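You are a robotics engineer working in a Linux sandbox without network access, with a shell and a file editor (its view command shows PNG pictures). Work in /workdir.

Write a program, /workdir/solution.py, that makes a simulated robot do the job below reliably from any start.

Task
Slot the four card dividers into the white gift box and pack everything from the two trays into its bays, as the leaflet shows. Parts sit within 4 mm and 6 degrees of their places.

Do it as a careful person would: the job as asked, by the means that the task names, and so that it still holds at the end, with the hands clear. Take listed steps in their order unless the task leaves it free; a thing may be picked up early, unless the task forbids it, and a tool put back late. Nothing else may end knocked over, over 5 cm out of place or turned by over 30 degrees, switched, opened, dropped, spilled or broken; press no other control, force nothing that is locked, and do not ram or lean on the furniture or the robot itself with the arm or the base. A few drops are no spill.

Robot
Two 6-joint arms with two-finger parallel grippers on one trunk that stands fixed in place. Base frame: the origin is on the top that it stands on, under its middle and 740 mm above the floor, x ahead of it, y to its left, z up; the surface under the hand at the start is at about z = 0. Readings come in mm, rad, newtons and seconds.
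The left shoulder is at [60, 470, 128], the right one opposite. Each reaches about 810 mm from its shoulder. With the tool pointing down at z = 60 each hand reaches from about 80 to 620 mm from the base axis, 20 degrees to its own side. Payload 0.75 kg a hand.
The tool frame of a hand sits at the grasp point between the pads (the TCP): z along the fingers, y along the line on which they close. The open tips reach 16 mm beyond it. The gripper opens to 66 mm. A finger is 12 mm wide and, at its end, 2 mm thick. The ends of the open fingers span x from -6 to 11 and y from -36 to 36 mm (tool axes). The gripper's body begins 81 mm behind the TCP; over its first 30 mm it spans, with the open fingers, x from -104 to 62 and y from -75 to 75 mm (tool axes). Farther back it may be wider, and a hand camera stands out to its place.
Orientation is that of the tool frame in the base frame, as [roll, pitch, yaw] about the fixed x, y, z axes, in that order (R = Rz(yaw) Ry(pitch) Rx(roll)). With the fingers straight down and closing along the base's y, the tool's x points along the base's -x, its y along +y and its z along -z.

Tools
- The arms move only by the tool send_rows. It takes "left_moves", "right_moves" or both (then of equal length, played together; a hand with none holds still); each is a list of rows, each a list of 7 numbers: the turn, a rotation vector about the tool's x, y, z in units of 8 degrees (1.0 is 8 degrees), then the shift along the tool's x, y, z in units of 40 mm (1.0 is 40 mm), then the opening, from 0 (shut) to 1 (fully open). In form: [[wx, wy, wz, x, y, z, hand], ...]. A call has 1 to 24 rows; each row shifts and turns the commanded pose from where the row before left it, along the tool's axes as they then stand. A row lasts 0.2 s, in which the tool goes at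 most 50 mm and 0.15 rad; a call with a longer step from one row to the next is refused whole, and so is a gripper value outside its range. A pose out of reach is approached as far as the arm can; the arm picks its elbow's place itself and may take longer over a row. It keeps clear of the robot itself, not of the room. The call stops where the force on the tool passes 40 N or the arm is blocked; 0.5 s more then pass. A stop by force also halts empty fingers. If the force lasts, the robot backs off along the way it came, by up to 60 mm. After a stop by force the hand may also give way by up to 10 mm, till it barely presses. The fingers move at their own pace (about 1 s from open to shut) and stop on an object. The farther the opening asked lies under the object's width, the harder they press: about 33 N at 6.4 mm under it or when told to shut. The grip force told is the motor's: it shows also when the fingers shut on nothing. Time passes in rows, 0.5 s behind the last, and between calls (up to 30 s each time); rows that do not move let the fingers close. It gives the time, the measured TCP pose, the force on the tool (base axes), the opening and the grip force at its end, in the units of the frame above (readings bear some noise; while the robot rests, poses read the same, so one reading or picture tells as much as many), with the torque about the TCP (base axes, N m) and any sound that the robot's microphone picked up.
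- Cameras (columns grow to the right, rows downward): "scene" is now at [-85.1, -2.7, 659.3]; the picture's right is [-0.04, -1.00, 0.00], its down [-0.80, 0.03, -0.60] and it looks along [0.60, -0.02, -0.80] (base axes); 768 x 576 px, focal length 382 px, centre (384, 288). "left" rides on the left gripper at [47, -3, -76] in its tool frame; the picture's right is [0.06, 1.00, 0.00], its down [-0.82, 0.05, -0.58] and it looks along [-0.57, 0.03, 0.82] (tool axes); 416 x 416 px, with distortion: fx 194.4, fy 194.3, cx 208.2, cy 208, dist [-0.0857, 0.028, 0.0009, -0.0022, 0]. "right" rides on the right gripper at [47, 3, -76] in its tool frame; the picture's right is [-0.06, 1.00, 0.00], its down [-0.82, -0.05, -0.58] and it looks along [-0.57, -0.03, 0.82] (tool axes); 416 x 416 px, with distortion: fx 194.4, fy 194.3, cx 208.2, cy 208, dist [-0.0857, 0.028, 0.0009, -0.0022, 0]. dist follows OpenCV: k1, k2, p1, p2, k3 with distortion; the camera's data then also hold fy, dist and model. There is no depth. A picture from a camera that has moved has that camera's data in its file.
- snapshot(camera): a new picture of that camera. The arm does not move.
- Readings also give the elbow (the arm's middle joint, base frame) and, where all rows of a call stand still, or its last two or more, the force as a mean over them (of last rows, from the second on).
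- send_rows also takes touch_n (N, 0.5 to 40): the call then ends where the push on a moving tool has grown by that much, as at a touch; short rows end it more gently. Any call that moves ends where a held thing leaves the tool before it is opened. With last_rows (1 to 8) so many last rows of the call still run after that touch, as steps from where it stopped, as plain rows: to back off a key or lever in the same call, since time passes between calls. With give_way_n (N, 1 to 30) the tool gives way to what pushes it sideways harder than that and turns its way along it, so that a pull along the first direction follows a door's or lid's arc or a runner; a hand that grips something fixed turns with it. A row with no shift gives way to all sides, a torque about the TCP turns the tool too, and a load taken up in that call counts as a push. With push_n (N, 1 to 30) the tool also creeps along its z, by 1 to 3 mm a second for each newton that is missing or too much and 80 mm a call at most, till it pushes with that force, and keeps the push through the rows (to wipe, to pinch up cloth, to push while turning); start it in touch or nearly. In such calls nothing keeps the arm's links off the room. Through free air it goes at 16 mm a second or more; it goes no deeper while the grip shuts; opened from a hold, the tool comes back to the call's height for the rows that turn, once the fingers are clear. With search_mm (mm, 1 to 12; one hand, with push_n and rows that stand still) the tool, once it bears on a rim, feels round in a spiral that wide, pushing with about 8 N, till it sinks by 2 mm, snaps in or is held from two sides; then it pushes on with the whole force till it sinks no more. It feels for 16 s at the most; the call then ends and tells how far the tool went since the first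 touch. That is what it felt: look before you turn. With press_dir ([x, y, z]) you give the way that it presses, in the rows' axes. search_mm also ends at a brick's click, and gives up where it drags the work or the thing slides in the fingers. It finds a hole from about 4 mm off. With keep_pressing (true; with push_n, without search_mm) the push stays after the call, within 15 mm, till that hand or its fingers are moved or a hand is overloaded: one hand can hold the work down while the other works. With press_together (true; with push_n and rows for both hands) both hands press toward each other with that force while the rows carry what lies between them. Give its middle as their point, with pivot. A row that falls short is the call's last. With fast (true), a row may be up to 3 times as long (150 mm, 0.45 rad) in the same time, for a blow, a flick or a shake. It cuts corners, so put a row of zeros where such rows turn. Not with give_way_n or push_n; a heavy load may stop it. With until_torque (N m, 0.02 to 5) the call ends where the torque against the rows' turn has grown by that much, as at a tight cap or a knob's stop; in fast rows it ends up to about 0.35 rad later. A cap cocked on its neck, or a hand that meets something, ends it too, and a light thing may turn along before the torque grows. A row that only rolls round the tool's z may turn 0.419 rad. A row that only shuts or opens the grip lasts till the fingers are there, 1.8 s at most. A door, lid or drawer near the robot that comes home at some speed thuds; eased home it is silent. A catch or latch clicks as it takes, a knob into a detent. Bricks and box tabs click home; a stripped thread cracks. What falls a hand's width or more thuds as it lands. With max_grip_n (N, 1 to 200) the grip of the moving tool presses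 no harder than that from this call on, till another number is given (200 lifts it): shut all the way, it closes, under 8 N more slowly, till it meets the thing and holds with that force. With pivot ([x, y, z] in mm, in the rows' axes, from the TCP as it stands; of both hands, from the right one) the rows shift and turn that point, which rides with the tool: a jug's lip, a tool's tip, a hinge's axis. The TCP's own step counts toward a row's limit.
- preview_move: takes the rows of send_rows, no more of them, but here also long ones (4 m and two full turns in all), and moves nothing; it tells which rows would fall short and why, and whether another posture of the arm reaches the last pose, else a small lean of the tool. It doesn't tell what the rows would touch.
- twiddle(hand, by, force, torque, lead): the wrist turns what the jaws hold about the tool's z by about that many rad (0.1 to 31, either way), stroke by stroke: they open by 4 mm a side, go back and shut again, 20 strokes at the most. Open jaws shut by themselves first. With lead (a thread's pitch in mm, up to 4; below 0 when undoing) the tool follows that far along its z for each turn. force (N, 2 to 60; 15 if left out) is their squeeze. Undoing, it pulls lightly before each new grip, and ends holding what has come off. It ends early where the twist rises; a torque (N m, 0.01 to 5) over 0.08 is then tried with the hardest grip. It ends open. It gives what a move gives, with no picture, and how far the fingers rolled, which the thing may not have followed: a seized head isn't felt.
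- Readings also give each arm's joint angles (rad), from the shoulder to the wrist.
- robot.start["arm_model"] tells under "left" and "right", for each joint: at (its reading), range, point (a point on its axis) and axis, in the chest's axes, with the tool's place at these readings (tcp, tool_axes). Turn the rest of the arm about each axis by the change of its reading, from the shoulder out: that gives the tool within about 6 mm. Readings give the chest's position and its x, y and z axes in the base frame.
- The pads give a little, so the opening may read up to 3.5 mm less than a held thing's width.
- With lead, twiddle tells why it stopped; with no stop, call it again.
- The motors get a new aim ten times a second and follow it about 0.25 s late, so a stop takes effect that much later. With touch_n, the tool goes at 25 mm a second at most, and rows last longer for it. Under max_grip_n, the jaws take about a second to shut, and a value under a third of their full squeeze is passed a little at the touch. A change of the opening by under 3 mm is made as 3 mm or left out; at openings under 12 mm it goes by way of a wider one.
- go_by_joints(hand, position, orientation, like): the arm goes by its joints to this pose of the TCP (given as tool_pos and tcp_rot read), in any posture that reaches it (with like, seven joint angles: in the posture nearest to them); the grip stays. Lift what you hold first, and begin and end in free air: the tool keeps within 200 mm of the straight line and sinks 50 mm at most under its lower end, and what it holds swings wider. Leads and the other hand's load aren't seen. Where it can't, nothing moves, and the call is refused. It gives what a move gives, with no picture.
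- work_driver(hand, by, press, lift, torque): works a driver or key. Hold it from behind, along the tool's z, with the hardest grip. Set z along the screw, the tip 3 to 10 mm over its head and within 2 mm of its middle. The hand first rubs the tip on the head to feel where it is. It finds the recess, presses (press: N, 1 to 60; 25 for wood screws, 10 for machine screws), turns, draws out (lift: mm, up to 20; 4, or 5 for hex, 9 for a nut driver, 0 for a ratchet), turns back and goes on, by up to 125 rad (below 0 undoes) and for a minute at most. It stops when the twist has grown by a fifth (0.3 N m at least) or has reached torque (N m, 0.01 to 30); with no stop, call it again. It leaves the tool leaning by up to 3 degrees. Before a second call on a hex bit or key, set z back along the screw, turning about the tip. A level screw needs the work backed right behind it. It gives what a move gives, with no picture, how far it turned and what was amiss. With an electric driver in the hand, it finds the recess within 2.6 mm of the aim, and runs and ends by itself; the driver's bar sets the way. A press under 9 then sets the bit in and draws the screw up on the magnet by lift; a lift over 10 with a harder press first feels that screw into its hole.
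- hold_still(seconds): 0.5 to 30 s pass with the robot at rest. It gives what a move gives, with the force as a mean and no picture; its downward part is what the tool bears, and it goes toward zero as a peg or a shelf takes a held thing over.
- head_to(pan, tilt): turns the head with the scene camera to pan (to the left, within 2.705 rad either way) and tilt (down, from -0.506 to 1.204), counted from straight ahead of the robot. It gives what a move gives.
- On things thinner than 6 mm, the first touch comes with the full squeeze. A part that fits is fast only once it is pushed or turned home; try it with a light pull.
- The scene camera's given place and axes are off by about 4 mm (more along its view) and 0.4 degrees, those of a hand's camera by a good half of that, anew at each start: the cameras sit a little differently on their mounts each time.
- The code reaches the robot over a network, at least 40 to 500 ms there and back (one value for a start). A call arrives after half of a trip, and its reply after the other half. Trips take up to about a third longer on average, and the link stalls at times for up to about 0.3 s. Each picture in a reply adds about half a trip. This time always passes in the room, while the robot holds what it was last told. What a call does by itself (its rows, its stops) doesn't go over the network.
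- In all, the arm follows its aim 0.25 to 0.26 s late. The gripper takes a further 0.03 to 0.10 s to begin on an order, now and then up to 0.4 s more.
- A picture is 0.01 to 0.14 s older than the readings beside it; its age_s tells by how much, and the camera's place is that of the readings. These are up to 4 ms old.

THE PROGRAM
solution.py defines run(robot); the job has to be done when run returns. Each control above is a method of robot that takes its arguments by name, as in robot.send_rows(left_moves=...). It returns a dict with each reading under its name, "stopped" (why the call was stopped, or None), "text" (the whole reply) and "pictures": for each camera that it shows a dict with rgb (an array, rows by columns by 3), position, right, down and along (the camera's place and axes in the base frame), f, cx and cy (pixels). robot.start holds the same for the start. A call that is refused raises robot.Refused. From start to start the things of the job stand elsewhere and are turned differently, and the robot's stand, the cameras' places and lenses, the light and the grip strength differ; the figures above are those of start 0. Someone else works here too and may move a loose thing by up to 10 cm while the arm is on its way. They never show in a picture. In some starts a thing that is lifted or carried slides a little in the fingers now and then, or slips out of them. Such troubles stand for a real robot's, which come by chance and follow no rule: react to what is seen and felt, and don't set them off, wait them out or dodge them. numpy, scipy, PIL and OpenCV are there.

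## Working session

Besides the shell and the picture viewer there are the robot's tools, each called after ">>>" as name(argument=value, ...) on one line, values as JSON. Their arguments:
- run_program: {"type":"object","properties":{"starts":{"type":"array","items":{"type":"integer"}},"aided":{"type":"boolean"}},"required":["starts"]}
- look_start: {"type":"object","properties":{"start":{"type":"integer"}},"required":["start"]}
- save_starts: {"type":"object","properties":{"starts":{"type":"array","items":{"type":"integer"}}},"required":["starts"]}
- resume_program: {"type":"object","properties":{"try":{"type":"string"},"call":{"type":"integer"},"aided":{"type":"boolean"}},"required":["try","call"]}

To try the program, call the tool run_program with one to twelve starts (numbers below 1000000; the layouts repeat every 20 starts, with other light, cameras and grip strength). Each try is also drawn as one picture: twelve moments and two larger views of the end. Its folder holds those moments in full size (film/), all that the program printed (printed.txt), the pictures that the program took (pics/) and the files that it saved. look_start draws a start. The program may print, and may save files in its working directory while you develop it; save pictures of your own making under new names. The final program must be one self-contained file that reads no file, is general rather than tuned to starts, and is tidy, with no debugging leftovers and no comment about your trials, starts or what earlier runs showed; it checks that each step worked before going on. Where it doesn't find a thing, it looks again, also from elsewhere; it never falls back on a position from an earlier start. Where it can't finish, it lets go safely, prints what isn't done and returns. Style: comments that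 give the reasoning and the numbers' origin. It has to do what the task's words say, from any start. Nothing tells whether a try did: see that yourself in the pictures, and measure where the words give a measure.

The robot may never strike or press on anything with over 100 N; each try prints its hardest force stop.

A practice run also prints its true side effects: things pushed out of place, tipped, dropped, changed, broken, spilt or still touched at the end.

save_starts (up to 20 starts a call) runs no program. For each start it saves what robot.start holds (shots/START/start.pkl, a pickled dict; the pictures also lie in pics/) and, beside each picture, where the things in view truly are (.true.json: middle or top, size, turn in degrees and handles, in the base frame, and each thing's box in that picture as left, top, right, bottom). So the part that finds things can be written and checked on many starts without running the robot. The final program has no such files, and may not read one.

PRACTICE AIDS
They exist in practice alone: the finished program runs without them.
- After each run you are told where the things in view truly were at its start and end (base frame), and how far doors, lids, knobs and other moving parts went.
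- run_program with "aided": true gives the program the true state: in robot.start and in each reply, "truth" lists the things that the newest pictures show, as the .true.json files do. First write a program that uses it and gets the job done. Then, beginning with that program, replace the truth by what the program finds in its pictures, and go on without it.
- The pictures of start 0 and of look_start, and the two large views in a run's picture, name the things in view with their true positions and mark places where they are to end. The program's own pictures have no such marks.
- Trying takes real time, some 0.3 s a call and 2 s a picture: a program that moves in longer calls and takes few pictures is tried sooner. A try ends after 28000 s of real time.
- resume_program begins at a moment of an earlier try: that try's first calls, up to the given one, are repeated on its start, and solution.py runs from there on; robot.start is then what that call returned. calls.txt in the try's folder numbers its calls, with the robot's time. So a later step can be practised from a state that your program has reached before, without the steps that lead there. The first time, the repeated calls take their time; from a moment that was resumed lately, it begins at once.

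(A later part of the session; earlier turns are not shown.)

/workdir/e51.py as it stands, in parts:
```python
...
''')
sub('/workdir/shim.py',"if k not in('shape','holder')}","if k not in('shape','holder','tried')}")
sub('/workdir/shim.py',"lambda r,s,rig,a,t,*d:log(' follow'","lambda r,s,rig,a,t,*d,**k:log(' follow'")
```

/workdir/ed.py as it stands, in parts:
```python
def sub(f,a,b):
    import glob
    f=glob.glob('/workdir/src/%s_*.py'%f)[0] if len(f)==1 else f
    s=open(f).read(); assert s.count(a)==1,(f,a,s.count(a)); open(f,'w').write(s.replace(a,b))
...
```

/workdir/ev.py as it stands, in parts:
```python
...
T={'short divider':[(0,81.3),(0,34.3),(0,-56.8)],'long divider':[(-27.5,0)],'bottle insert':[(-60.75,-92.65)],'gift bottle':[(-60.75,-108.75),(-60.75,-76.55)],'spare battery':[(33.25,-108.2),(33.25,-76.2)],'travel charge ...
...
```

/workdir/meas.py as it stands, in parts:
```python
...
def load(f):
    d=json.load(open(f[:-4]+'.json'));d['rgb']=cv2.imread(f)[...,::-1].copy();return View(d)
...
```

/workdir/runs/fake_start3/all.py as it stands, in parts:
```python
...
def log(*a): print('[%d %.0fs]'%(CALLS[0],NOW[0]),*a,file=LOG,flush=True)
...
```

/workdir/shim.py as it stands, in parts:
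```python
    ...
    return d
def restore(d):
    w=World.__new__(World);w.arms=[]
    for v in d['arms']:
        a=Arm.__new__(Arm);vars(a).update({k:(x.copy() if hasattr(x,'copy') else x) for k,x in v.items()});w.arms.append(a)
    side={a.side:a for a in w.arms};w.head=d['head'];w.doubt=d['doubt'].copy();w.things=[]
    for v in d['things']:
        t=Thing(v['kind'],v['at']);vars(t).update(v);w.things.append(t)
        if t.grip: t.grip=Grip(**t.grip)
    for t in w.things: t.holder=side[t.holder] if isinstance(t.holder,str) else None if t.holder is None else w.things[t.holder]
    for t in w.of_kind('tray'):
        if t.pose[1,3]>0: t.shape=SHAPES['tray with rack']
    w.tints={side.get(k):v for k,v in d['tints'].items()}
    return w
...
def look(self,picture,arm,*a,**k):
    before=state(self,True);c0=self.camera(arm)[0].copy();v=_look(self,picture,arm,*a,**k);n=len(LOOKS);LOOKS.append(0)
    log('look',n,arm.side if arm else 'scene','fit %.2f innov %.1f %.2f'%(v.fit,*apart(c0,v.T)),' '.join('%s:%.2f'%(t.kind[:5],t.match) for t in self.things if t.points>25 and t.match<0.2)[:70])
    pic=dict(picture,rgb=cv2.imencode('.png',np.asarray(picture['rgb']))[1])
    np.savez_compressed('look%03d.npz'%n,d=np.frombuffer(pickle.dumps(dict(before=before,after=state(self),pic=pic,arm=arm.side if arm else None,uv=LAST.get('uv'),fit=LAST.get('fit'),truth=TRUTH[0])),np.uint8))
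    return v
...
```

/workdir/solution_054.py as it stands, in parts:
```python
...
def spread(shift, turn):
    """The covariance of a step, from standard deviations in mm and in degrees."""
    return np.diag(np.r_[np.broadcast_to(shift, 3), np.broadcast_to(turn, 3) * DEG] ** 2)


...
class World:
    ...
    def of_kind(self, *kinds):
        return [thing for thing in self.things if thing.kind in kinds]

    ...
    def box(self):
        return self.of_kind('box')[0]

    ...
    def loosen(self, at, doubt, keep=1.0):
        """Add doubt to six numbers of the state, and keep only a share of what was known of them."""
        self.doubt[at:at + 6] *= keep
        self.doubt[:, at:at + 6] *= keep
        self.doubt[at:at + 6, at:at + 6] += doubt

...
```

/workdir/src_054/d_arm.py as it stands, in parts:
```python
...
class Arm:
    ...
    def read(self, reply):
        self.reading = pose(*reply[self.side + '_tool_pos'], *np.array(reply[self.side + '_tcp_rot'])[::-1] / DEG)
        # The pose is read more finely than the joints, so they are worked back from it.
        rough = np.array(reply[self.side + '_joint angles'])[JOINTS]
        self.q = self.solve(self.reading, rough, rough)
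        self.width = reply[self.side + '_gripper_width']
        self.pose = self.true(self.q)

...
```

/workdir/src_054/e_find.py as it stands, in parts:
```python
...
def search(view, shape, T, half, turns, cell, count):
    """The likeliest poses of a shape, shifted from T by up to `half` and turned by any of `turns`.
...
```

```bash
cd /workdir; export OMP_NUM_THREADS=1 OPENBLAS_NUM_THREADS=1; cat > t120.py <<'E'
"""insert / bottle: true and believed x, y offsets in the box through the bottle steps"""
import sys,glob,pickle,re,numpy as np
np.set_printoptions(precision=1,suppress=True,linewidth=220)
for run in sorted(glob.glob('runs/%s_start*'%sys.argv[1])):
    L=open(run+'/log.txt').read().split('\n');row=[];n=None;phase=0
    for l in L:
        m=re.search(r'\] look (\d+) (\w+)',l)
        if m: n=int(m[1])
        tag=None
        if 'PLACED insert' in l: row=[];tag='ins'
        if 'take bottle' in l: phase+=1;row.append('\n     |')
        if phase and re.search(r'inspect z',l):
            z=float(l.split('inspect z')[1].split()[0]);tag='z%.0f'%z if z<45 else None
        if 'PLACED bottle' in l: tag='put'
        if 'FINAL insert' in l: tag='end'
        if tag:
            d=pickle.loads(np.load(run+'/look%03d.npz'%n)['d'].tobytes());tr=d['truth'];tr=tr['things'] if isinstance(tr,dict) else tr
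            th=d['after']['things'];B=[t for t in th if t['kind']=='box'][0]['local'];b=[t for t in tr if t['name']=='white gift box'];i=[t for t in tr if t['name']=='bottle insert']
            e=[t for t in th if t['kind']=='insert'][0]['local'][0,3]+60.75
            t=(B[:3,:3].T@(np.array(i[0]['centre'])-b[0]['centre']))[0]+60.75 if i and b else np.nan
            row.append('%s %.1f/%.1f'%(tag,t,e))
    print(run[-3:],' '.join(row))
E
python3 t120.py 053; python3 t120.py 050
```

```text
933 ins 0.7/0.6 
     | z37 0.8/0.6 z26 -0.1/0.4 z6 0.0/0.3 put -1.1/-0.0 
     | z37 -1.3/-0.3 z26 -1.3/-0.5 z5 -2.2/-0.8 put -2.3/-0.9 end -2.1/-1.3
934 ins 1.3/0.7 
     | z37 0.7/0.8 z26 1.9/1.3 z5 1.9/1.3 put 1.9/1.4 
     | z36 1.9/1.4 z37 1.9/1.4 z24 2.8/1.7 z4 1.8/1.5 put 1.8/1.2 end 1.7/0.9
935 ins 0.8/-0.6 
     | z37 0.7/-0.6 z24 1.7/-0.3 z5 2.7/0.2 put 2.6/0.7 
     | z37 2.8/1.2 z26 3.8/1.5 z4 2.8/1.4 put 2.7/1.2 end 2.6/1.2
936 ins 1.2/0.5 
     | z38 1.4/0.2 z26 1.4/0.3 z5 1.5/0.4 put 1.4/0.3 
     | z38 1.3/0.3 z26 1.4/0.3 z5 0.5/0.0 put 0.4/-0.0 end 0.1/-0.1
937 ins 0.7/0.7 
     | z36 0.8/0.6 z35 0.8/0.6 z37 0.8/0.7 z26 0.9/0.6 z5 0.8/0.6 put 0.8/0.6 
     | 
     | z37 0.8/0.5 z25 1.8/0.8 z5 0.7/0.8 put 0.7/0.7 end 0.7/1.2
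938 ins 0.5/0.3 
     | z36 1.3/0.3 z25 1.4/0.3 z5 0.5/0.1 put 0.4/-0.1 
     | 
     | z24 0.4/-0.0 z14 0.4/-0.0 z1 0.4/-0.0 put 0.4/-0.0 
     | z29 0.2/-0.0 z15 0.2/-0.0 z1 0.2/-0.0 put 0.1/0.0 
     | z27 0.2/0.0 z13 0.2/0.0 z1 0.2/0.0 put 0.2/0.0 
     | z36 0.6/-0.2 z38 0.6/-0.2 z26 0.6/-0.3 z6 0.7/-0.3 put 0.5/-0.4 end 0.5/-0.3
940 ins 0.8/0.9 
     | z38 0.8/0.7 z25 1.8/0.7 z5 0.8/0.6 put 0.9/0.6 
     | z38 0.8/0.8 z26 2.0/0.9 z4 1.1/0.9 put 1.0/0.9 end 0.9/0.9
941 ins -0.7/-0.1 
     | z37 -0.6/-0.2 z37 -0.6/-0.3 z26 -0.6/-0.4 z5 -0.5/-0.5 put -0.6/-0.4 
     | z36 -0.5/-0.3 z26 -0.5/-0.4 z5 -0.4/-0.5 put -0.6/-0.3 end -0.5/-0.3
t82 ins 1.5/0.8 
     | z38 1.6/1.1 z26 2.5/1.4 z4 1.5/1.6 put 1.4/1.6 
     | z38 1.5/1.7 z37 1.5/1.7 z26 2.5/1.9 z4 1.4/1.5 z26 -1.5/0.8 z5 -1.4/0.5 put -1.4/0.1 end -1.6/-1.5
930 ins 0.1/0.5 
     | z37 0.2/0.3 z26 0.2/0.3 z5 -0.7/-0.0 put -1.7/-0.2 
     | z37 -1.7/-0.8 z36 -1.8/-0.8 z26 -0.7/-0.7 z5 0.2/-0.4 put 0.1/-0.0 end 0.2/0.6
931 ins 1.3/0.4 
     | z37 1.4/0.6 z26 2.3/1.2 z4 2.3/1.6 put 2.3/1.8 
     | z37 2.4/1.8 z26 3.4/1.9 z4 2.4/1.7 put 2.4/1.4 end 2.2/1.2
932 ins 0.3/-0.6 
     | z37 0.1/-0.6 z37 0.1/-0.6 z36 0.1/-0.6 z35 0.1/-0.4 z25 -0.8/-0.7 z5 0.2/-0.7 put 0.2/-0.6 
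     | z37 0.2/-0.8 z25 0.2/-0.8 z5 1.2/-0.6 put 1.1/-0.4 end 0.9/0.0
```

```bash
cd /workdir; export OMP_NUM_THREADS=1 OPENBLAS_NUM_THREADS=1; ls end*.txt; cat st2.py ev2.py; cat > t121.py <<'E'
"""offline: how well is the insert seen with a bottle in it, if it is let loose?"""
import sys,glob,pickle,re,numpy as np,os
os.chdir('/tmp');src=open('/workdir/solution_054.py').read();sh=open('/workdir/shim.py').read()
exec(src);exec(sh[sh.index('def restore'):sh.index('def st6')]);os.chdir('/workdir')
np.set_printoptions(precision=1,suppress=True,linewidth=220);E={}
for run in [r for a in sys.argv[1:] for r in sorted(glob.glob('runs/%s_start*'%a))]:
    L=open(run+'/log.txt').read().split('\n');row=[];n=None;phase=0
    for l in L:
        m=re.search(r'\] look (\d+) (\w+)',l)
        if m: n=int(m[1])
        tag=None
        if 'take bottle' in l: phase+=1;row.append('|')
        if phase and re.search(r'inspect z',l):
            z=float(l.split('inspect z')[1].split()[0]);tag='z26' if 20<z<30 else 'z5' if 3<z<8 else 'z37' if 34<z<40 else None
        if 'PLACED bottle' in l: tag='put'
        if tag:
            ds=[pickle.loads(np.load(run+'/look%03d.npz'%k)['d'].tobytes()) for k in (n-1,n)];d=ds[1];tr=d['truth'];tr=tr['things'] if isinstance(tr,dict) else tr
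            if ds[0]['arm']==d['arm']: continue
            w=restore(ds[0]['before']);I=w.of_kind('insert')[0];w.loosen(I.at,spread((2,0.3,0),(0,0,1)));side={a.side:a for a in w.arms};pts=[]
            for q in ds:
                w.look(dict(q['pic'],rgb=cv2.imdecode(q['pic']['rgb'],1)),side[q['arm']]);pts.append(I.points)
            B=w.box.pose;b=[t for t in tr if t['name']=='white gift box'];i=[t for t in tr if t['name']=='bottle insert']
            if not(i and b): continue
            e=I.local[0,3]+60.75;t=(B[:3,:3].T@(np.array(i[0]['centre'])-b[0]['centre']))[0]+60.75
            row.append('%s %.1f/%.1f'%(tag,t,e));E.setdefault((tag,min(phase,2)),[]).append((e-t,np.sqrt(w.doubt[I.at,I.at]),*pts))
    print(run[-3:],' '.join(row),flush=True)
for k,v in E.items(): print(k,len(v),np.mean(v,0),'sd %.2f'%np.std(v,0)[0])
E
python3 t121.py 053 050
```

```text
end042.txt
end045.txt
end053.txt
end054.txt
import sys,numpy as np
np.set_printoptions(precision=1,suppress=True,linewidth=220)
rows=[]
for f in sys.argv[1:]:
  for l in open(f):
    a=np.array(l.split()[1:],float).reshape(16,3)
    yaw=np.radians(np.mean([a[0,2]+90,a[1,2],a[2,2],a[3,2],a[4,2]+90]));R=np.array([[np.cos(yaw),np.sin(yaw)],[-np.sin(yaw),np.cos(yaw)]])
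    p=(a[:,:2]-a[0,:2])@R.T
    bat=p[[8,11]];bat=bat[np.argsort(bat[:,1])]-[(33.25,-108.65),(33.25,-76.65)]
    tu=p[[10,13]];tu=tu[np.argsort(-tu[:,1])]-[(33.25,104.9),(33.25,57.8)]
    ch=p[[9,12]];ch=ch[np.argsort(-ch[:,1])]-[(-60.75,104.9),(-60.75,57.8)]
    rows.append(np.r_[bat,tu,ch,[p[14]-(-60.75,10)],[p[15]-(-60.75,-32.5)]])
rows=np.array(rows)
for i,n in enumerate('bat1 bat2 tube1 tube2 chg1 chg2 cable tea'.split()): print(n,'mean',rows[:,i].mean(0),'sd',rows[:,i].std(0),'y',rows[:,i,1] if i<2 else '')
"""ev2.py file : lines 'start x y yaw ...' in the printed order"""
import sys,numpy as np
from ev import rep,T
T['spare battery']=[(33.25,-108.65),(33.25,-76.65)]
N=['white gift box']+['short divider']*3+['long divider','bottle insert']+['gift bottle']*2+['spare battery','travel charger','cream gift tube']*2+['coiled cable','tea carton']
for l in open(sys.argv[1]):
    v=l.split();a=np.array(v[1:],float).reshape(16,3)
    rep(v[0],[(n,r[:2],r[2]) for n,r in zip(N,a)])
933 | z37 0.8/0.6 z26 -0.2/0.2 z5 -0.1/-0.1 put -1.1/-0.4 | z37 -1.3/-0.3 z26 -1.3/-1.4 z5 -2.2/-1.5 put -2.3/-1.5
934 | z37 0.7/0.9 z26 1.9/1.8 z5 1.9/1.4 put 1.9/1.5 | z37 1.9/1.3 z37 1.9/1.3 z26 2.9/2.0 z5 1.8/0.7 put 1.7/0.8
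935 | z37 0.7/-0.6 z26 1.8/0.3 z5 2.8/1.4 put 2.6/1.1 | z37 2.8/1.2 z26 3.8/2.0 z5 2.8/1.1 put 2.7/1.1
936 | z37 1.4/0.2 z26 1.4/0.4 z5 1.5/0.5 put 1.4/0.3 | z37 1.3/0.3 z26 1.4/0.3 z5 0.4/-0.3 put 0.4/-0.1
937 | z37 0.8/0.6 z37 0.8/0.7 z37 0.8/0.7 z26 0.8/0.5 z5 0.8/0.6 put 0.8/0.6 | | z37 0.8/0.5 z26 1.8/1.3 z5 0.7/0.8 put 0.7/0.7
938 | z37 1.3/0.3 z26 1.4/0.3 z5 0.4/-0.4 put 0.4/-0.2 | | | | | z37 0.6/0.0 z37 0.6/-0.3 z26 0.6/-0.5 z5 0.7/-0.2 put 0.5/-0.4
940 | z37 0.8/0.7 z26 1.8/0.8 z5 0.8/0.5 put 0.9/0.6 | z37 0.8/0.8 z26 2.0/1.2 z5 1.1/0.8 put 1.0/1.1
941 | z37 -0.6/-0.2 z37 -0.6/-0.4 z26 -0.6/-0.7 z5 -0.5/-0.6 put -0.6/-0.3 | z37 -0.5/-0.3 z26 -0.5/-0.5 z5 -0.4/-0.3 put -0.5/-0.1
t82 | z37 1.6/1.1 z26 2.6/1.7 z5 1.6/1.7 put 1.3/1.5 | z37 1.5/1.7 z37 1.5/1.7 z26 2.5/2.2 z5 1.4/1.0 z26 -1.6/-1.1 z5 -1.5/-1.6 put -1.5/-1.7
930 | z37 0.2/0.4 z26 0.2/0.4 z5 -0.8/-0.6 put -1.7/-0.5 | z37 -1.7/-0.8 z37 -1.8/-0.8 z26 -0.7/-0.4 z5 0.3/0.7 put 0.1/0.3
931 | z37 1.4/0.6 z26 2.4/1.9 z5 2.4/2.1 put 2.3/1.9 | z37 2.5/1.9 z26 3.4/1.9 z5 2.4/1.3 put 2.4/1.1
932 | z37 0.1/-0.5 z37 0.1/-0.5 z37 0.1/-0.5 z37 0.1/-0.2 z26 -0.9/-1.4 z5 0.2/-0.7 put 0.2/-0.6 | z37 0.1/-0.9 z26 0.2/-0.7 z5 1.2/-0.2 put 1.1/-0.2
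('z37', 1) 18 [ -0.4   0.3  59.2 124.5] sd 0.49
('z26', 1) 12 [ -0.5   0.3  58.5 125.6] sd 0.54
('z5', 1) 12 [ -0.4   0.3  58.2 108.6] sd 0.48
('put', 1) 12 [ -0.3   0.2  57.8 135. ] sd 0.74
('z37', 2) 16 [-0.2  0.3 28.4 94.7] sd 0.74
('z26', 2) 13 [-0.6  0.3 27.8 99.4] sd 0.65
('z5', 2) 13 [-0.5  0.3 27.2 90.1] sd 0.71
('put', 2) 12 [ -0.4   0.3  28.2 106.8] sd 0.74
```

```bash
cd /workdir; cat > st3.py <<'E'
import sys,numpy as np
np.set_printoptions(precision=1,suppress=True,linewidth=220)
rows=[];Y=[]
for f in sys.argv[1:]:
  for l in open(f):
    a=np.array(l.split()[1:],float).reshape(16,3)
    yd=np.mean([a[0,2]+90,a[1,2],a[2,2],a[3,2],a[4,2]+90]);yaw=np.radians(yd);R=np.array([[np.cos(yaw),np.sin(yaw)],[-np.sin(yaw),np.cos(yaw)]])
    p=(a[:,:2]-a[0,:2])@R.T
    b=p[[6,7]];b=b[np.argsort(b[:,1])]-[(-60.75,-108.75),(-60.75,-76.55)]
    rows.append(np.r_[[p[5]-(-60.75,-92.65)],b]);Y.append(a[5:8,2]+90-yd)
rows=np.array(rows);Y=np.array(Y)
for i,n in enumerate('ins bot1 bot2'.split()): print(n,'mean',rows[:,i].mean(0),'sd',rows[:,i].std(0),np.sort(rows[:,i,0]),'\n yaw',np.sort(Y[:,i]))
E
python3 st3.py end042.txt end045.txt end054.txt; python3 st2.py end042.txt end045.txt end054.txt; grep -n "OFFSETS =" solution_042.py solution_045.py
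```

```text
ins mean [0.4 0.1] sd [1.  0.6] [-1.1 -1.1 -0.9 -0.5 -0.5 -0.4 -0.2 -0.2 -0.2 -0.2 -0.2 -0.1 -0.1  0.   0.1  0.2  0.5  0.6  0.7  0.8  1.   1.1  1.1  1.1  1.2  1.4  1.4  1.5  1.8  3.5] 
 yaw [-2.  -2.  -2.  -2.  -2.  -2.  -2.  -2.  -1.2 -1.  -1.  -1.  -1.  -1.  -1.  -0.8 -0.8 -0.8 -0.6 -0.4 -0.2 -0.2  0.   0.   0.   0.   0.   0.   0.   1. ]
bot1 mean [0.2 0.4] sd [1.2 0.8] [-2.5 -2.1 -1.2 -1.2 -1.1 -1.  -1.  -0.9 -0.7 -0.5 -0.5 -0.2 -0.2 -0.   0.   0.1  0.2  0.4  0.4  0.5  1.2  1.2  1.2  1.3  1.5  1.8  1.8  2.   2.   2.3] 
 yaw [-1.  -1.  -1.  -0.8 -0.8  0.   0.   0.   0.   0.   0.   0.   0.   0.   0.   0.   0.   0.   0.   0.   0.   0.6  0.8  0.8  1.   1.   1.   4.4  6.2  9.8]
bot2 mean [ 0.8 -0.1] sd [1.1 0.7] [-1.2 -0.9 -0.6 -0.6 -0.6 -0.6 -0.4 -0.4 -0.   0.3  0.3  0.4  0.5  0.6  0.6  0.8  1.1  1.2  1.2  1.3  1.4  1.4  1.5  1.5  1.6  1.7  1.8  2.4  2.5  3.7] 
 yaw [-3.  -1.  -1.  -0.8 -0.8 -0.8 -0.6 -0.2  0.   0.   0.   0.   0.   0.   0.   0.   0.   0.   0.   0.   0.   0.   0.   0.   0.   0.   0.8  0.8  1.   4.6]
bat1 mean [-0.  -0.2] sd [0.9 1.2] y [ 0.2 -0.3 -0.  -0.3 -0.6 -1.2 -1.  -0.2  0.   0.4 -0.7 -4.2 -1.4 -1.  -0.3  0.1  0.3 -2.4  0.5 -1.3  0.3  0.7  1.2 -0.2  1.   0.3  1.7  0.1  0.6  2.1]
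bat2 mean [-0.1 -0.3] sd [0.7 0.7] y [-0.8 -1.3 -1.  -0.2 -0.2 -1.2 -1.  -0.2 -0.9 -0.2 -0.3 -1.2 -0.4  0.1 -1.3  0.1 -0.7 -0.1  0.5 -1.3 -0.7  0.8  0.2 -0.1  1.2  0.3  0.7 -0.8  1.6 -0.6]
tube1 mean [-1.4 -0.2] sd [1.1 1. ] y 
tube2 mean [-1.2  0.4] sd [0.7 0.8] y 
chg1 mean [ 0.2 -0.5] sd [1.3 0.9] y 
chg2 mean [-0.3 -0.1] sd [0.8 0.7] y 
cable mean [ 0.6 -0.3] sd [0.7 0.9] y 
tea mean [-0.5  1. ] sd [0.8 0.8] y 
solution_042.py:1770:OFFSETS = {'cable': (0, 1.5), 'battery': (0, -0.6), 'tube': (-0.7, 0.5)}
solution_045.py:1770:OFFSETS = {'cable': (0, 1.5), 'battery': (0, -0.6), 'tube': (-0.7, 0.5)}
```

```bash
cd /workdir; export OMP_NUM_THREADS=1 OPENBLAS_NUM_THREADS=1; python3 - <<'E'
from ed import sub
sub('i',"""# The cable is let go beside its place by what it drifts as it sinks flat, and a tube clear of the back ribs.
OFFSETS = {'cable': (0, 1.5), 'tube': (-0.5, 0.5)}""","""# The cable is let go beside its place by what it drifts as it sinks flat, and the others clear of the ribs behind them.
OFFSETS = {'cable': (0, 1.5), 'tube': (-0.5, 0.5), 'insert': (-0.5, 0), 'bottle': (-0.5, 0)}""")
E
sed -n '/^def landing/,/^def pressing/p' src/i_plan.py | head -40; sed -n '/^class Place/,/^def /p' solution.py | head -24; python3 build.py; python3 t106.py; diff solution.py solution_054.py; cp solution.py solution_055.py
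```

```text
def landing(world, arm, thing, grip, T, limit, spare=1.0):
    """The pose, relative to its place T, in which a thing is best let go, and a cost.

    The fingers are wedges, too thick for the gaps beside most things. Leaning away from a wall
    makes room for them, and a thing that already rests on one edge sinks flat without wandering.
    The cost is the free fall that remains, in mm, and a little for the tipping.
    """
    best = limit, None
    # A tall neighbour jumps at a touch of the opening fingers, and can't be drawn back: they stay well clear of it.
    opening = grip.width + LET_GO + 6 * (thing.kind in TALL)
    least = clearance(world, thing, T, 2.2) - 0.2  # tipping must not bring a thing closer to the walls on its way in
    for cost, X in tippings(thing) if tilt_of(T) < 45 else [(0, pose())]:
        # A thing that falls while tipped lands on a corner, so there the fall counts for more.
        tool, weight = T @ X @ grip.tool, 1 + cost / 15
        if cost > best[0] - 1:
            break
        height = release_height(world, thing, tool, opening, (best[0] - cost) / weight)
        if height is not None and reaches(arm, raised(tool, height), RIM + 8 - height, spare) and (
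                tilt_of(X) < 1 or clearance(world, thing, raised(T @ X, height), 2.2) > least):
            # Falling flat undoes only about half of the lengthwise shift that the tipping makes.
            shift = (apply(X, thing.shape.middle) - thing.shape.middle)[0]
            best = cost + weight * height, pose(-shift / 2) @ inv(T) @ raised(T @ X, height)
    return best


def best_grip(world, thing, start, goal, limit):
    """The cheapest way to take a thing from one pose to another: (cost, arm, grip); the limit and None if none."""
    best = limit, None, None
    for grip, arm in itertools.product(sorted(GRIPS[thing.kind], key=lambda grip: grip.cost), world.arms):
        ends = start @ grip.tool, goal @ grip.tool
        total = grip.cost + sum(strain(arm, T) for T in ends) + 1.5 * max(0, thing.tried[arm, grip] - 1)
        if (total < best[0] - 0.3 and reaches(arm, ends[0], 50) and reaches(arm, ends[1], RIM + 8)
                and room(world, thing, ends[0], grip.width + 6) > 1):
            fall, release = landing(world, arm, thing, grip, goal, min(55, 4 * (best[0] - total)))
            if release is not None:
                best = total + fall / 4, arm, grip
    return best


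def pressing(world, thing, place):
class Place:
    """A pose, `local`, on a holder: an arm, a thing, or None for the room."""

    def __init__(self, holder, local):
        self.holder, self.local = holder, local

    @property
    def pose(self):
        return self.local if self.holder is None else self.holder.pose @ self.local

    @property
    def spot(self):
        return tuple(self.local[:2, 3].round())


class Thing(Place):
    def __init__(self, kind, at):
        super().__init__(None, np.eye(4))
        self.kind, self.shape, self.at = kind, SHAPES[kind], at
        self.match, self.points = 1.0, 0  # how the last picture agreed, and on how many points
        self.lost, self.grip = False, None
        self.covered = False  # packed under something else, where it can neither shift nor be made out
        self.before = None  # the scene camera's view before it was last taken, and its pose there
        self.tried = collections.Counter()  # grips and stopovers, so that one that keeps failing is given up
1770,1771c1770,1771
< # The cable is let go beside its place by what it drifts as it sinks flat, and the others clear of the ribs behind them.
< OFFSETS = {'cable': (0, 1.5), 'tube': (-0.5, 0.5), 'insert': (-0.5, 0), 'bottle': (-0.5, 0)}
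---
> # The cable is let go beside its place by what it drifts as it sinks flat, and a tube clear of the back ribs.
> OFFSETS = {'cable': (0, 1.5), 'tube': (-0.5, 0.5)}
```

>>> run_program(starts=[100,101,102,103,104,105,106,107,108,109])

```text
start 100: the program ran to its end; ended at 2505 s after 1500 calls; force stops 0; side effects: none; picture: runs/055_start100/film.png
truly, at the start (base frame, mm): white gift box middle [377.0, -21.0, 31.0], turned -78.0 degrees; short divider middle [442.0, 290.0, 22.0], turned -90.0 degrees; short divider middle [410.0, 290.0, 22.0], turned -90.0 degrees; short divider middle [378.0, 291.0, 22.0], turned -90.0 degrees; long divider middle [475.0, 290.0, 22.0], turned -90.0 degrees; bottle insert middle [259.0, 204.0, 19.0], turned -90.0 degrees; gift bottle middle [255.0, -384.0, 46.0], turned -87.0 degrees; gift bottle middle [258.0, -444.0, 46.0], turned -87.0 degrees; spare battery middle [287.0, 399.0, 36.0], turned -90.0 degrees; travel charger middle [322.0, 283.0, 16.0], turned -90.0 degrees; cream gift tube middle [418.0, -223.0, 18.0], turned -87.0 degrees; spare battery middle [286.0, 341.0, 36.0], turned -90.0 degrees; travel charger middle [258.0, 284.0, 16.0], turned -90.0 degrees; cream gift tube middle [422.0, -287.0, 18.0], turned -87.0 degrees; coiled cable middle [325.0, 203.0, 13.0], turned 0.0 degrees; tea carton middle [329.0, -411.0, 19.0], turned 3.0 degrees
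truly, at the end (base frame, mm): white gift box middle [371.0, -17.0, 31.0], turned -77.0 degrees; short divider middle [353.0, 62.0, 22.0], turned 13.0 degrees; short divider middle [363.0, 17.0, 22.0], turned 13.0 degrees; short divider middle [383.0, -72.0, 22.0], turned 13.0 degrees; long divider middle [344.0, -23.0, 22.0], turned -77.0 degrees; bottle insert middle [330.0, -121.0, 19.0], turned -79.0 degrees; gift bottle middle [333.0, -136.0, 46.0], turned -77.0 degrees; gift bottle middle [327.0, -106.0, 46.0], turned -77.0 degrees; spare battery middle [420.0, -85.0, 36.0], turned -77.0 degrees; travel charger middle [289.0, 71.0, 16.0], turned -79.0 degrees; cream gift tube middle [379.0, 92.0, 18.0], turned -76.0 degrees; spare battery middle [427.0, -115.0, 36.0], turned -77.0 degrees; travel charger middle [298.0, 25.0, 16.0], turned -77.0 degrees; cream gift tube middle [389.0, 46.0, 18.0], turned -77.0 degrees; coiled cable middle [310.0, -20.0, 13.0], turned -77.0 degrees; tea carton middle [317.0, -63.0, 19.0], turned -78.0 degrees

start 101: the program ran to its end; ended at 2605 s after 1598 calls; force stops 0; side effects: none; picture: runs/055_start101/film.png
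truly, at the start (base frame, mm): white gift box middle [342.0, -49.0, 31.0], turned -92.0 degrees; short divider middle [439.0, 248.0, 22.0], turned -91.0 degrees; short divider middle [407.0, 248.0, 22.0], turned -91.0 degrees; short divider middle [375.0, 249.0, 22.0], turned -91.0 degrees; long divider middle [471.0, 247.0, 22.0], turned -91.0 degrees; bottle insert middle [255.0, 164.0, 19.0], turned -91.0 degrees; gift bottle middle [251.0, -383.0, 46.0], turned -92.0 degrees; gift bottle middle [250.0, -443.0, 46.0], turned -92.0 degrees; spare battery middle [285.0, 359.0, 36.0], turned -91.0 degrees; travel charger middle [318.0, 242.0, 16.0], turned -91.0 degrees; cream gift tube middle [426.0, -235.0, 18.0], turned -92.0 degrees; spare battery middle [284.0, 301.0, 36.0], turned -91.0 degrees; travel charger middle [254.0, 244.0, 16.0], turned -91.0 degrees; cream gift tube middle [425.0, -299.0, 18.0], turned -92.0 degrees; coiled cable middle [321.0, 162.0, 13.0], turned -1.0 degrees; tea carton middle [323.0, -415.0, 19.0], turned -2.0 degrees
truly, at the end (base frame, mm): white gift box middle [339.0, -45.0, 31.0], turned -91.0 degrees; short divider middle [341.0, 37.0, 22.0], turned -1.0 degrees; short divider middle [340.0, -11.0, 22.0], turned -1.0 degrees; short divider middle [338.0, -101.0, 22.0], turned -1.0 degrees; long divider middle [312.0, -44.0, 22.0], turned -91.0 degrees; bottle insert middle [276.0, -135.0, 19.0], turned -90.0 degrees; gift bottle middle [276.0, -151.0, 46.0], turned -92.0 degrees; gift bottle middle [276.0, -118.0, 46.0], turned -91.0 degrees; spare battery middle [371.0, -122.0, 36.0], turned -91.0 degrees; travel charger middle [281.0, 62.0, 16.0], turned -91.0 degrees; cream gift tube middle [373.0, 59.0, 18.0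], turned -91.0 degrees; spare battery middle [371.0, -153.0, 36.0], turned -91.0 degrees; travel charger middle [280.0, 15.0, 16.0], turned -91.0 degrees; cream gift tube middle [373.0, 14.0, 18.0], turned -91.0 degrees; coiled cable middle [279.0, -32.0, 13.0], turned -91.0 degrees; tea carton middle [278.0, -75.0, 19.0], turned -91.0 degrees

start 102: the program ran to its end; ended at 2689 s after 1540 calls; force stops 0; side effects: none; picture: runs/055_start102/film.png
truly, at the start (base frame, mm): white gift box middle [323.0, -42.0, 31.0], turned -90.0 degrees; short divider middle [433.0, 265.0, 22.0], turned -87.0 degrees; short divider middle [401.0, 263.0, 22.0], turned -87.0 degrees; short divider middle [369.0, 261.0, 22.0], turned -87.0 degrees; long divider middle [465.0, 266.0, 22.0], turned -87.0 degrees; bottle insert middle [255.0, 168.0, 19.0], turned -87.0 degrees; gift bottle middle [252.0, -422.0, 46.0], turned -91.0 degrees; gift bottle middle [251.0, -482.0, 46.0], turned -91.0 degrees; spare battery middle [272.0, 365.0, 36.0], turned -87.0 degrees; travel charger middle [313.0, 251.0, 16.0], turned -87.0 degrees; cream gift tube middle [425.0, -272.0, 18.0], turned -91.0 degrees; spare battery middle [275.0, 307.0, 36.0], turned -87.0 degrees; travel charger middle [249.0, 248.0, 16.0], turned -87.0 degrees; cream gift tube middle [424.0, -336.0, 18.0], turned -91.0 degrees; coiled cable middle [321.0, 171.0, 13.0], turned 3.0 degrees; tea carton middle [323.0, -453.0, 19.0], turned -1.0 degrees
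truly, at the end (base frame, mm): white gift box middle [320.0, -45.0, 31.0], turned -89.0 degrees; short divider middle [319.0, 36.0, 22.0], turned 1.0 degrees; short divider middle [320.0, -11.0, 22.0], turned 1.0 degrees; short divider middle [321.0, -102.0, 22.0], turned 0.0 degrees; long divider middle [293.0, -46.0, 22.0], turned -89.0 degrees; bottle insert middle [261.0, -138.0, 19.0], turned -90.0 degrees; gift bottle middle [261.0, -154.0, 46.0], turned -84.0 degrees; gift bottle middle [262.0, -123.0, 46.0], turned -89.0 degrees; spare battery middle [354.0, -121.0, 36.0], turned -90.0 degrees; travel charger middle [259.0, 59.0, 16.0], turned -88.0 degrees; cream gift tube middle [352.0, 60.0, 18.0], turned -89.0 degrees; spare battery middle [355.0, -153.0, 36.0], turned -89.0 degrees; travel charger middle [259.0, 12.0, 16.0], turned -89.0 degrees; cream gift tube middle [352.0, 14.0, 18.0], turned -90.0 degrees; coiled cable middle [260.0, -36.0, 13.0], turned -89.0 degrees; tea carton middle [260.0, -76.0, 19.0], turned -90.0 degrees

start 103: the program ran to its end; ended at 2874 s after 1418 calls; force stops 0; side effects: none; picture: runs/055_start103/film.png
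truly, at the start (base frame, mm): white gift box middle [339.0, -73.0, 31.0], turned -95.0 degrees; short divider middle [437.0, 267.0, 22.0], turned -92.0 degrees; short divider middle [405.0, 268.0, 22.0], turned -92.0 degrees; short divider middle [373.0, 269.0, 22.0], turned -92.0 degrees; long divider middle [470.0, 266.0, 22.0], turned -92.0 degrees; bottle insert middle [252.0, 185.0, 19.0], turned -92.0 degrees; gift bottle middle [254.0, -425.0, 46.0], turned -91.0 degrees; gift bottle middle [254.0, -485.0, 46.0], turned -91.0 degrees; spare battery middle [284.0, 380.0, 36.0], turned -92.0 degrees; travel charger middle [317.0, 263.0, 16.0], turned -92.0 degrees; cream gift tube middle [427.0, -274.0, 18.0], turned -91.0 degrees; spare battery middle [283.0, 322.0, 36.0], turned -92.0 degrees; travel charger middle [253.0, 265.0, 16.0], turned -92.0 degrees; cream gift tube middle [426.0, -338.0, 18.0], turned -91.0 degrees; coiled cable middle [318.0, 183.0, 13.0], turned -2.0 degrees; tea carton middle [326.0, -455.0, 19.0], turned -1.0 degrees
truly, at the end (base frame, mm): white gift box middle [336.0, -69.0, 31.0], turned -95.0 degrees; short divider middle [343.0, 12.0, 22.0], turned -5.0 degrees; short divider middle [339.0, -34.0, 22.0], turned -5.0 degrees; short divider middle [331.0, -125.0, 22.0], turned -6.0 degrees; long divider middle [308.0, -66.0, 22.0], turned -95.0 degrees; bottle insert middle [267.0, -155.0, 19.0], turned -96.0 degrees; gift bottle middle [265.0, -170.0, 46.0], turned -99.0 degrees; gift bottle middle [269.0, -139.0, 46.0], turned -101.0 degrees; spare battery middle [361.0, -148.0, 36.0], turned -95.0 degrees; travel charger middle [285.0, 40.0, 16.0], turned -94.0 degrees; cream gift tube middle [376.0, 32.0, 18.0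], turned -96.0 degrees; spare battery middle [358.0, -179.0, 36.0], turned -95.0 degrees; travel charger middle [279.0, -7.0, 16.0], turned -95.0 degrees; cream gift tube middle [373.0, -13.0, 18.0], turned -95.0 degrees; coiled cable middle [276.0, -52.0, 13.0], turned -92.0 degrees; tea carton middle [272.0, -94.0, 19.0], turned -96.0 degrees

start 104: the program ran to its end; ended at 3080 s after 1555 calls; force stops 0; side effects: none; picture: runs/055_start104/film.png
truly, at the start (base frame, mm): white gift box middle [364.0, -41.0, 31.0], turned -95.0 degrees; short divider middle [440.0, 265.0, 22.0], turned -90.0 degrees; short divider middle [408.0, 265.0, 22.0], turned -90.0 degrees; short divider middle [376.0, 265.0, 22.0], turned -90.0 degrees; long divider middle [473.0, 265.0, 22.0], turned -90.0 degrees; bottle insert middle [258.0, 177.0, 19.0], turned -90.0 degrees; gift bottle middle [260.0, -390.0, 46.0], turned -90.0 degrees; gift bottle middle [260.0, -450.0, 46.0], turned -90.0 degrees; spare battery middle [284.0, 373.0, 36.0], turned -90.0 degrees; travel charger middle [320.0, 257.0, 16.0], turned -90.0 degrees; cream gift tube middle [431.0, -237.0, 18.0], turned -90.0 degrees; spare battery middle [284.0, 315.0, 36.0], turned -90.0 degrees; travel charger middle [256.0, 257.0, 16.0], turned -90.0 degrees; cream gift tube middle [431.0, -301.0, 18.0], turned -90.0 degrees; coiled cable middle [324.0, 177.0, 13.0], turned 0.0 degrees; tea carton middle [332.0, -420.0, 19.0], turned 0.0 degrees
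truly, at the end (base frame, mm): white gift box middle [355.0, -45.0, 31.0], turned -94.0 degrees; short divider middle [361.0, 37.0, 22.0], turned -4.0 degrees; short divider middle [357.0, -10.0, 22.0], turned -4.0 degrees; short divider middle [351.0, -101.0, 22.0], turned -4.0 degrees; long divider middle [327.0, -43.0, 22.0], turned -94.0 degrees; bottle insert middle [287.0, -133.0, 19.0], turned -94.0 degrees; gift bottle middle [286.0, -149.0, 46.0], turned -94.0 degrees; gift bottle middle [288.0, -118.0, 46.0], turned -94.0 degrees; spare battery middle [383.0, -124.0, 36.0], turned -94.0 degrees; travel charger middle [301.0, 63.0, 16.0], turned -94.0 degrees; cream gift tube middle [394.0, 58.0, 18.0], turned -93.0 degrees; spare battery middle [381.0, -154.0, 36.0], turned -94.0 degrees; travel charger middle [298.0, 18.0, 16.0], turned -94.0 degrees; cream gift tube middle [390.0, 12.0, 18.0], turned -97.0 degrees; coiled cable middle [295.0, -31.0, 13.0], turned -94.0 degrees; tea carton middle [291.0, -71.0, 19.0], turned -94.0 degrees

start 105: the program ran to its end; ended at 2636 s after 1491 calls; force stops 0; side effects: none; picture: runs/055_start105/film.png
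truly, at the start (base frame, mm): white gift box middle [335.0, -43.0, 31.0], turned -89.0 degrees; short divider middle [438.0, 262.0, 22.0], turned -91.0 degrees; short divider middle [406.0, 263.0, 22.0], turned -91.0 degrees; short divider middle [374.0, 263.0, 22.0], turned -91.0 degrees; long divider middle [471.0, 262.0, 22.0], turned -91.0 degrees; bottle insert middle [255.0, 177.0, 19.0], turned -91.0 degrees; gift bottle middle [250.0, -381.0, 46.0], turned -93.0 degrees; gift bottle middle [246.0, -441.0, 46.0], turned -93.0 degrees; spare battery middle [284.0, 372.0, 36.0], turned -91.0 degrees; travel charger middle [318.0, 256.0, 16.0], turned -91.0 degrees; cream gift tube middle [429.0, -239.0, 18.0], turned -93.0 degrees; spare battery middle [283.0, 314.0, 36.0], turned -91.0 degrees; travel charger middle [254.0, 257.0, 16.0], turned -91.0 degrees; cream gift tube middle [425.0, -303.0, 18.0], turned -93.0 degrees; coiled cable middle [321.0, 176.0, 13.0], turned -1.0 degrees; tea carton middle [320.0, -416.0, 19.0], turned -3.0 degrees
truly, at the end (base frame, mm): white gift box middle [332.0, -36.0, 31.0], turned -89.0 degrees; short divider middle [331.0, 45.0, 22.0], turned 1.0 degrees; short divider middle [332.0, -2.0, 22.0], turned 1.0 degrees; short divider middle [333.0, -93.0, 22.0], turned 0.0 degrees; long divider middle [305.0, -36.0, 22.0], turned -89.0 degrees; bottle insert middle [271.0, -129.0, 19.0], turned -90.0 degrees; gift bottle middle [272.0, -145.0, 46.0], turned -90.0 degrees; gift bottle middle [271.0, -113.0, 46.0], turned -90.0 degrees; spare battery middle [366.0, -112.0, 36.0], turned -89.0 degrees; travel charger middle [272.0, 67.0, 16.0], turned -89.0 degrees; cream gift tube middle [363.0, 69.0, 18.0], turned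 -89.0 degrees; spare battery middle [366.0, -145.0, 36.0], turned -90.0 degrees; travel charger middle [271.0, 20.0, 16.0], turned -89.0 degrees; cream gift tube middle [364.0, 23.0, 18.0], turned -89.0 degrees; coiled cable middle [272.0, -27.0, 13.0], turned -89.0 degrees; tea carton middle [271.0, -71.0, 19.0], turned -90.0 degrees

start 106: the program ran to its end; ended at 2435 s after 1386 calls; force stops 0; side effects: none; picture: runs/055_start106/film.png
truly, at the start (base frame, mm): white gift box middle [326.0, -45.0, 31.0], turned -93.0 degrees; short divider middle [439.0, 249.0, 22.0], turned -90.0 degrees; short divider middle [407.0, 249.0, 22.0], turned -90.0 degrees; short divider middle [375.0, 250.0, 22.0], turned -90.0 degrees; long divider middle [472.0, 249.0, 22.0], turned -90.0 degrees; bottle insert middle [256.0, 163.0, 19.0], turned -90.0 degrees; gift bottle middle [245.0, -389.0, 46.0], turned -95.0 degrees; gift bottle middle [240.0, -449.0, 46.0], turned -95.0 degrees; spare battery middle [284.0, 358.0, 36.0], turned -90.0 degrees; travel charger middle [319.0, 242.0, 16.0], turned -90.0 degrees; cream gift tube middle [428.0, -252.0, 18.0], turned -95.0 degrees; spare battery middle [283.0, 300.0, 36.0], turned -90.0 degrees; travel charger middle [255.0, 243.0, 16.0], turned -90.0 degrees; cream gift tube middle [423.0, -315.0, 18.0], turned -95.0 degrees; coiled cable middle [322.0, 162.0, 13.0], turned 0.0 degrees; tea carton middle [314.0, -425.0, 19.0], turned -5.0 degrees
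truly, at the end (base frame, mm): white gift box middle [323.0, -39.0, 31.0], turned -94.0 degrees; short divider middle [328.0, 42.0, 22.0], turned -4.0 degrees; short divider middle [325.0, -5.0, 22.0], turned -4.0 degrees; short divider middle [320.0, -96.0, 22.0], turned -4.0 degrees; long divider middle [295.0, -37.0, 22.0], turned -94.0 degrees; bottle insert middle [257.0, -128.0, 19.0], turned -96.0 degrees; gift bottle middle [255.0, -144.0, 46.0], turned -94.0 degrees; gift bottle middle [259.0, -111.0, 46.0], turned -93.0 degrees; spare battery middle [352.0, -118.0, 36.0], turned -94.0 degrees; travel charger middle [270.0, 69.0, 16.0], turned -93.0 degrees; cream gift tube middle [361.0, 65.0, 18.0], turned -93.0 degrees; spare battery middle [350.0, -148.0, 36.0], turned -93.0 degrees; travel charger middle [266.0, 23.0, 16.0], turned -94.0 degrees; cream gift tube middle [359.0, 17.0, 18.0], turned -93.0 degrees; coiled cable middle [264.0, -26.0, 13.0], turned -94.0 degrees; tea carton middle [260.0, -69.0, 19.0], turned -94.0 degrees

start 107: the program ran to its end; ended at 2563 s after 1553 calls; force stops 0; side effects: none; picture: runs/055_start107/film.png
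truly, at the start (base frame, mm): white gift box middle [340.0, -36.0, 31.0], turned -85.0 degrees; short divider middle [436.0, 261.0, 22.0], turned -89.0 degrees; short divider middle [404.0, 261.0, 22.0], turned -89.0 degrees; short divider middle [372.0, 260.0, 22.0], turned -89.0 degrees; long divider middle [468.0, 262.0, 22.0], turned -89.0 degrees; bottle insert middle [255.0, 170.0, 19.0], turned -89.0 degrees; gift bottle middle [250.0, -387.0, 46.0], turned -89.0 degrees; gift bottle middle [251.0, -447.0, 46.0], turned -89.0 degrees; spare battery middle [278.0, 367.0, 36.0], turned -89.0 degrees; travel charger middle [316.0, 251.0, 16.0], turned -89.0 degrees; cream gift tube middle [419.0, -233.0, 18.0], turned -89.0 degrees; spare battery middle [279.0, 309.0, 36.0], turned -89.0 degrees; travel charger middle [252.0, 250.0, 16.0], turned -89.0 degrees; cream gift tube middle [420.0, -297.0, 18.0], turned -89.0 degrees; coiled cable middle [321.0, 171.0, 13.0], turned 1.0 degrees; tea carton middle [322.0, -417.0, 19.0], turned 1.0 degrees
truly, at the end (base frame, mm): white gift box middle [339.0, -37.0, 31.0], turned -85.0 degrees; short divider middle [332.0, 44.0, 22.0], turned 5.0 degrees; short divider middle [336.0, -3.0, 22.0], turned 5.0 degrees; short divider middle [344.0, -93.0, 22.0], turned 5.0 degrees; long divider middle [311.0, -39.0, 22.0], turned -85.0 degrees; bottle insert middle [286.0, -134.0, 19.0], turned -87.0 degrees; gift bottle middle [286.0, -150.0, 46.0], turned -85.0 degrees; gift bottle middle [285.0, -118.0, 46.0], turned -85.0 degrees; spare battery middle [381.0, -142.0, 36.0], turned -85.0 degrees; travel charger middle [271.0, 62.0, 16.0], turned -83.0 degrees; cream gift tube middle [361.0, 71.0, 18.0], turned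 -85.0 degrees; spare battery middle [378.0, -110.0, 36.0], turned -85.0 degrees; travel charger middle [274.0, 15.0, 16.0], turned -85.0 degrees; cream gift tube middle [365.0, 24.0, 18.0], turned -88.0 degrees; coiled cable middle [279.0, -32.0, 13.0], turned -85.0 degrees; tea carton middle [280.0, -73.0, 19.0], turned -86.0 degrees

start 108: the program ran to its end; ended at 2502 s after 1403 calls; force stops 0; side effects: none; picture: runs/055_start108/film.png
truly, at the start (base frame, mm): white gift box middle [321.0, -40.0, 31.0], turned -90.0 degrees; short divider middle [440.0, 265.0, 22.0], turned -90.0 degrees; short divider middle [408.0, 265.0, 22.0], turned -90.0 degrees; short divider middle [376.0, 265.0, 22.0], turned -90.0 degrees; long divider middle [473.0, 265.0, 22.0], turned -90.0 degrees; bottle insert middle [258.0, 177.0, 19.0], turned -90.0 degrees; gift bottle middle [251.0, -391.0, 46.0], turned -91.0 degrees; gift bottle middle [250.0, -451.0, 46.0], turned -91.0 degrees; spare battery middle [284.0, 373.0, 36.0], turned -90.0 degrees; travel charger middle [320.0, 257.0, 16.0], turned -90.0 degrees; cream gift tube middle [424.0, -241.0, 18.0], turned -91.0 degrees; spare battery middle [284.0, 315.0, 36.0], turned -90.0 degrees; travel charger middle [256.0, 257.0, 16.0], turned -90.0 degrees; cream gift tube middle [423.0, -305.0, 18.0], turned -91.0 degrees; coiled cable middle [324.0, 177.0, 13.0], turned 0.0 degrees; tea carton middle [323.0, -422.0, 19.0], turned -1.0 degrees
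truly, at the end (base frame, mm): white gift box middle [317.0, -38.0, 31.0], turned -90.0 degrees; short divider middle [318.0, 44.0, 22.0], turned 0.0 degrees; short divider middle [317.0, -3.0, 22.0], turned 0.0 degrees; short divider middle [316.0, -95.0, 22.0], turned -1.0 degrees; long divider middle [289.0, -37.0, 22.0], turned -90.0 degrees; bottle insert middle [257.0, -129.0, 19.0], turned -91.0 degrees; gift bottle middle [257.0, -145.0, 46.0], turned -84.0 degrees; gift bottle middle [258.0, -114.0, 46.0], turned -91.0 degrees; spare battery middle [350.0, -114.0, 36.0], turned -90.0 degrees; travel charger middle [255.0, 67.0, 16.0], turned -90.0 degrees; cream gift tube middle [349.0, 68.0, 18.0], turned -90.0 degrees; spare battery middle [350.0, -146.0, 36.0], turned -91.0 degrees; travel charger middle [257.0, 19.0, 16.0], turned -90.0 degrees; cream gift tube middle [349.0, 20.0, 18.0], turned -90.0 degrees; coiled cable middle [257.0, -27.0, 13.0], turned -90.0 degrees; tea carton middle [257.0, -68.0, 19.0], turned -90.0 degrees

start 109: the program ran to its end; ended at 2348 s after 1302 calls; force stops 0; side effects: none; picture: runs/055_start109/film.png
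truly, at the start (base frame, mm): white gift box middle [335.0, -40.0, 31.0], turned -90.0 degrees; short divider middle [431.0, 250.0, 22.0], turned -90.0 degrees; short divider middle [399.0, 250.0, 22.0], turned -90.0 degrees; short divider middle [367.0, 250.0, 22.0], turned -90.0 degrees; long divider middle [464.0, 250.0, 22.0], turned -90.0 degrees; bottle insert middle [250.0, 161.0, 19.0], turned -90.0 degrees; gift bottle middle [243.0, -373.0, 46.0], turned -93.0 degrees; gift bottle middle [240.0, -432.0, 46.0], turned -93.0 degrees; spare battery middle [275.0, 357.0, 36.0], turned -90.0 degrees; travel charger middle [311.0, 241.0, 16.0], turned -90.0 degrees; cream gift tube middle [421.0, -229.0, 18.0], turned -93.0 degrees; spare battery middle [275.0, 299.0, 36.0], turned -90.0 degrees; travel charger middle [247.0, 241.0, 16.0], turned -90.0 degrees; cream gift tube middle [418.0, -292.0, 18.0], turned -93.0 degrees; coiled cable middle [316.0, 161.0, 13.0], turned 0.0 degrees; tea carton middle [313.0, -406.0, 19.0], turned -3.0 degrees
truly, at the end (base frame, mm): white gift box middle [334.0, -38.0, 31.0], turned -90.0 degrees; short divider middle [334.0, 42.0, 22.0], turned 0.0 degrees; short divider middle [334.0, -4.0, 22.0], turned 0.0 degrees; short divider middle [334.0, -95.0, 22.0], turned 0.0 degrees; long divider middle [306.0, -38.0, 22.0], turned -90.0 degrees; bottle insert middle [272.0, -130.0, 19.0], turned -91.0 degrees; gift bottle middle [272.0, -146.0, 46.0], turned -90.0 degrees; gift bottle middle [272.0, -115.0, 46.0], turned -90.0 degrees; spare battery middle [368.0, -114.0, 36.0], turned -90.0 degrees; travel charger middle [275.0, 67.0, 16.0], turned -88.0 degrees; cream gift tube middle [365.0, 67.0, 18.0], turned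 -88.0 degrees; spare battery middle [368.0, -147.0, 36.0], turned -90.0 degrees; travel charger middle [273.0, 19.0, 16.0], turned -90.0 degrees; cream gift tube middle [366.0, 20.0, 18.0], turned -90.0 degrees; coiled cable middle [274.0, -28.0, 13.0], turned -90.0 degrees; tea carton middle [273.0, -68.0, 19.0], turned -90.0 degrees
```

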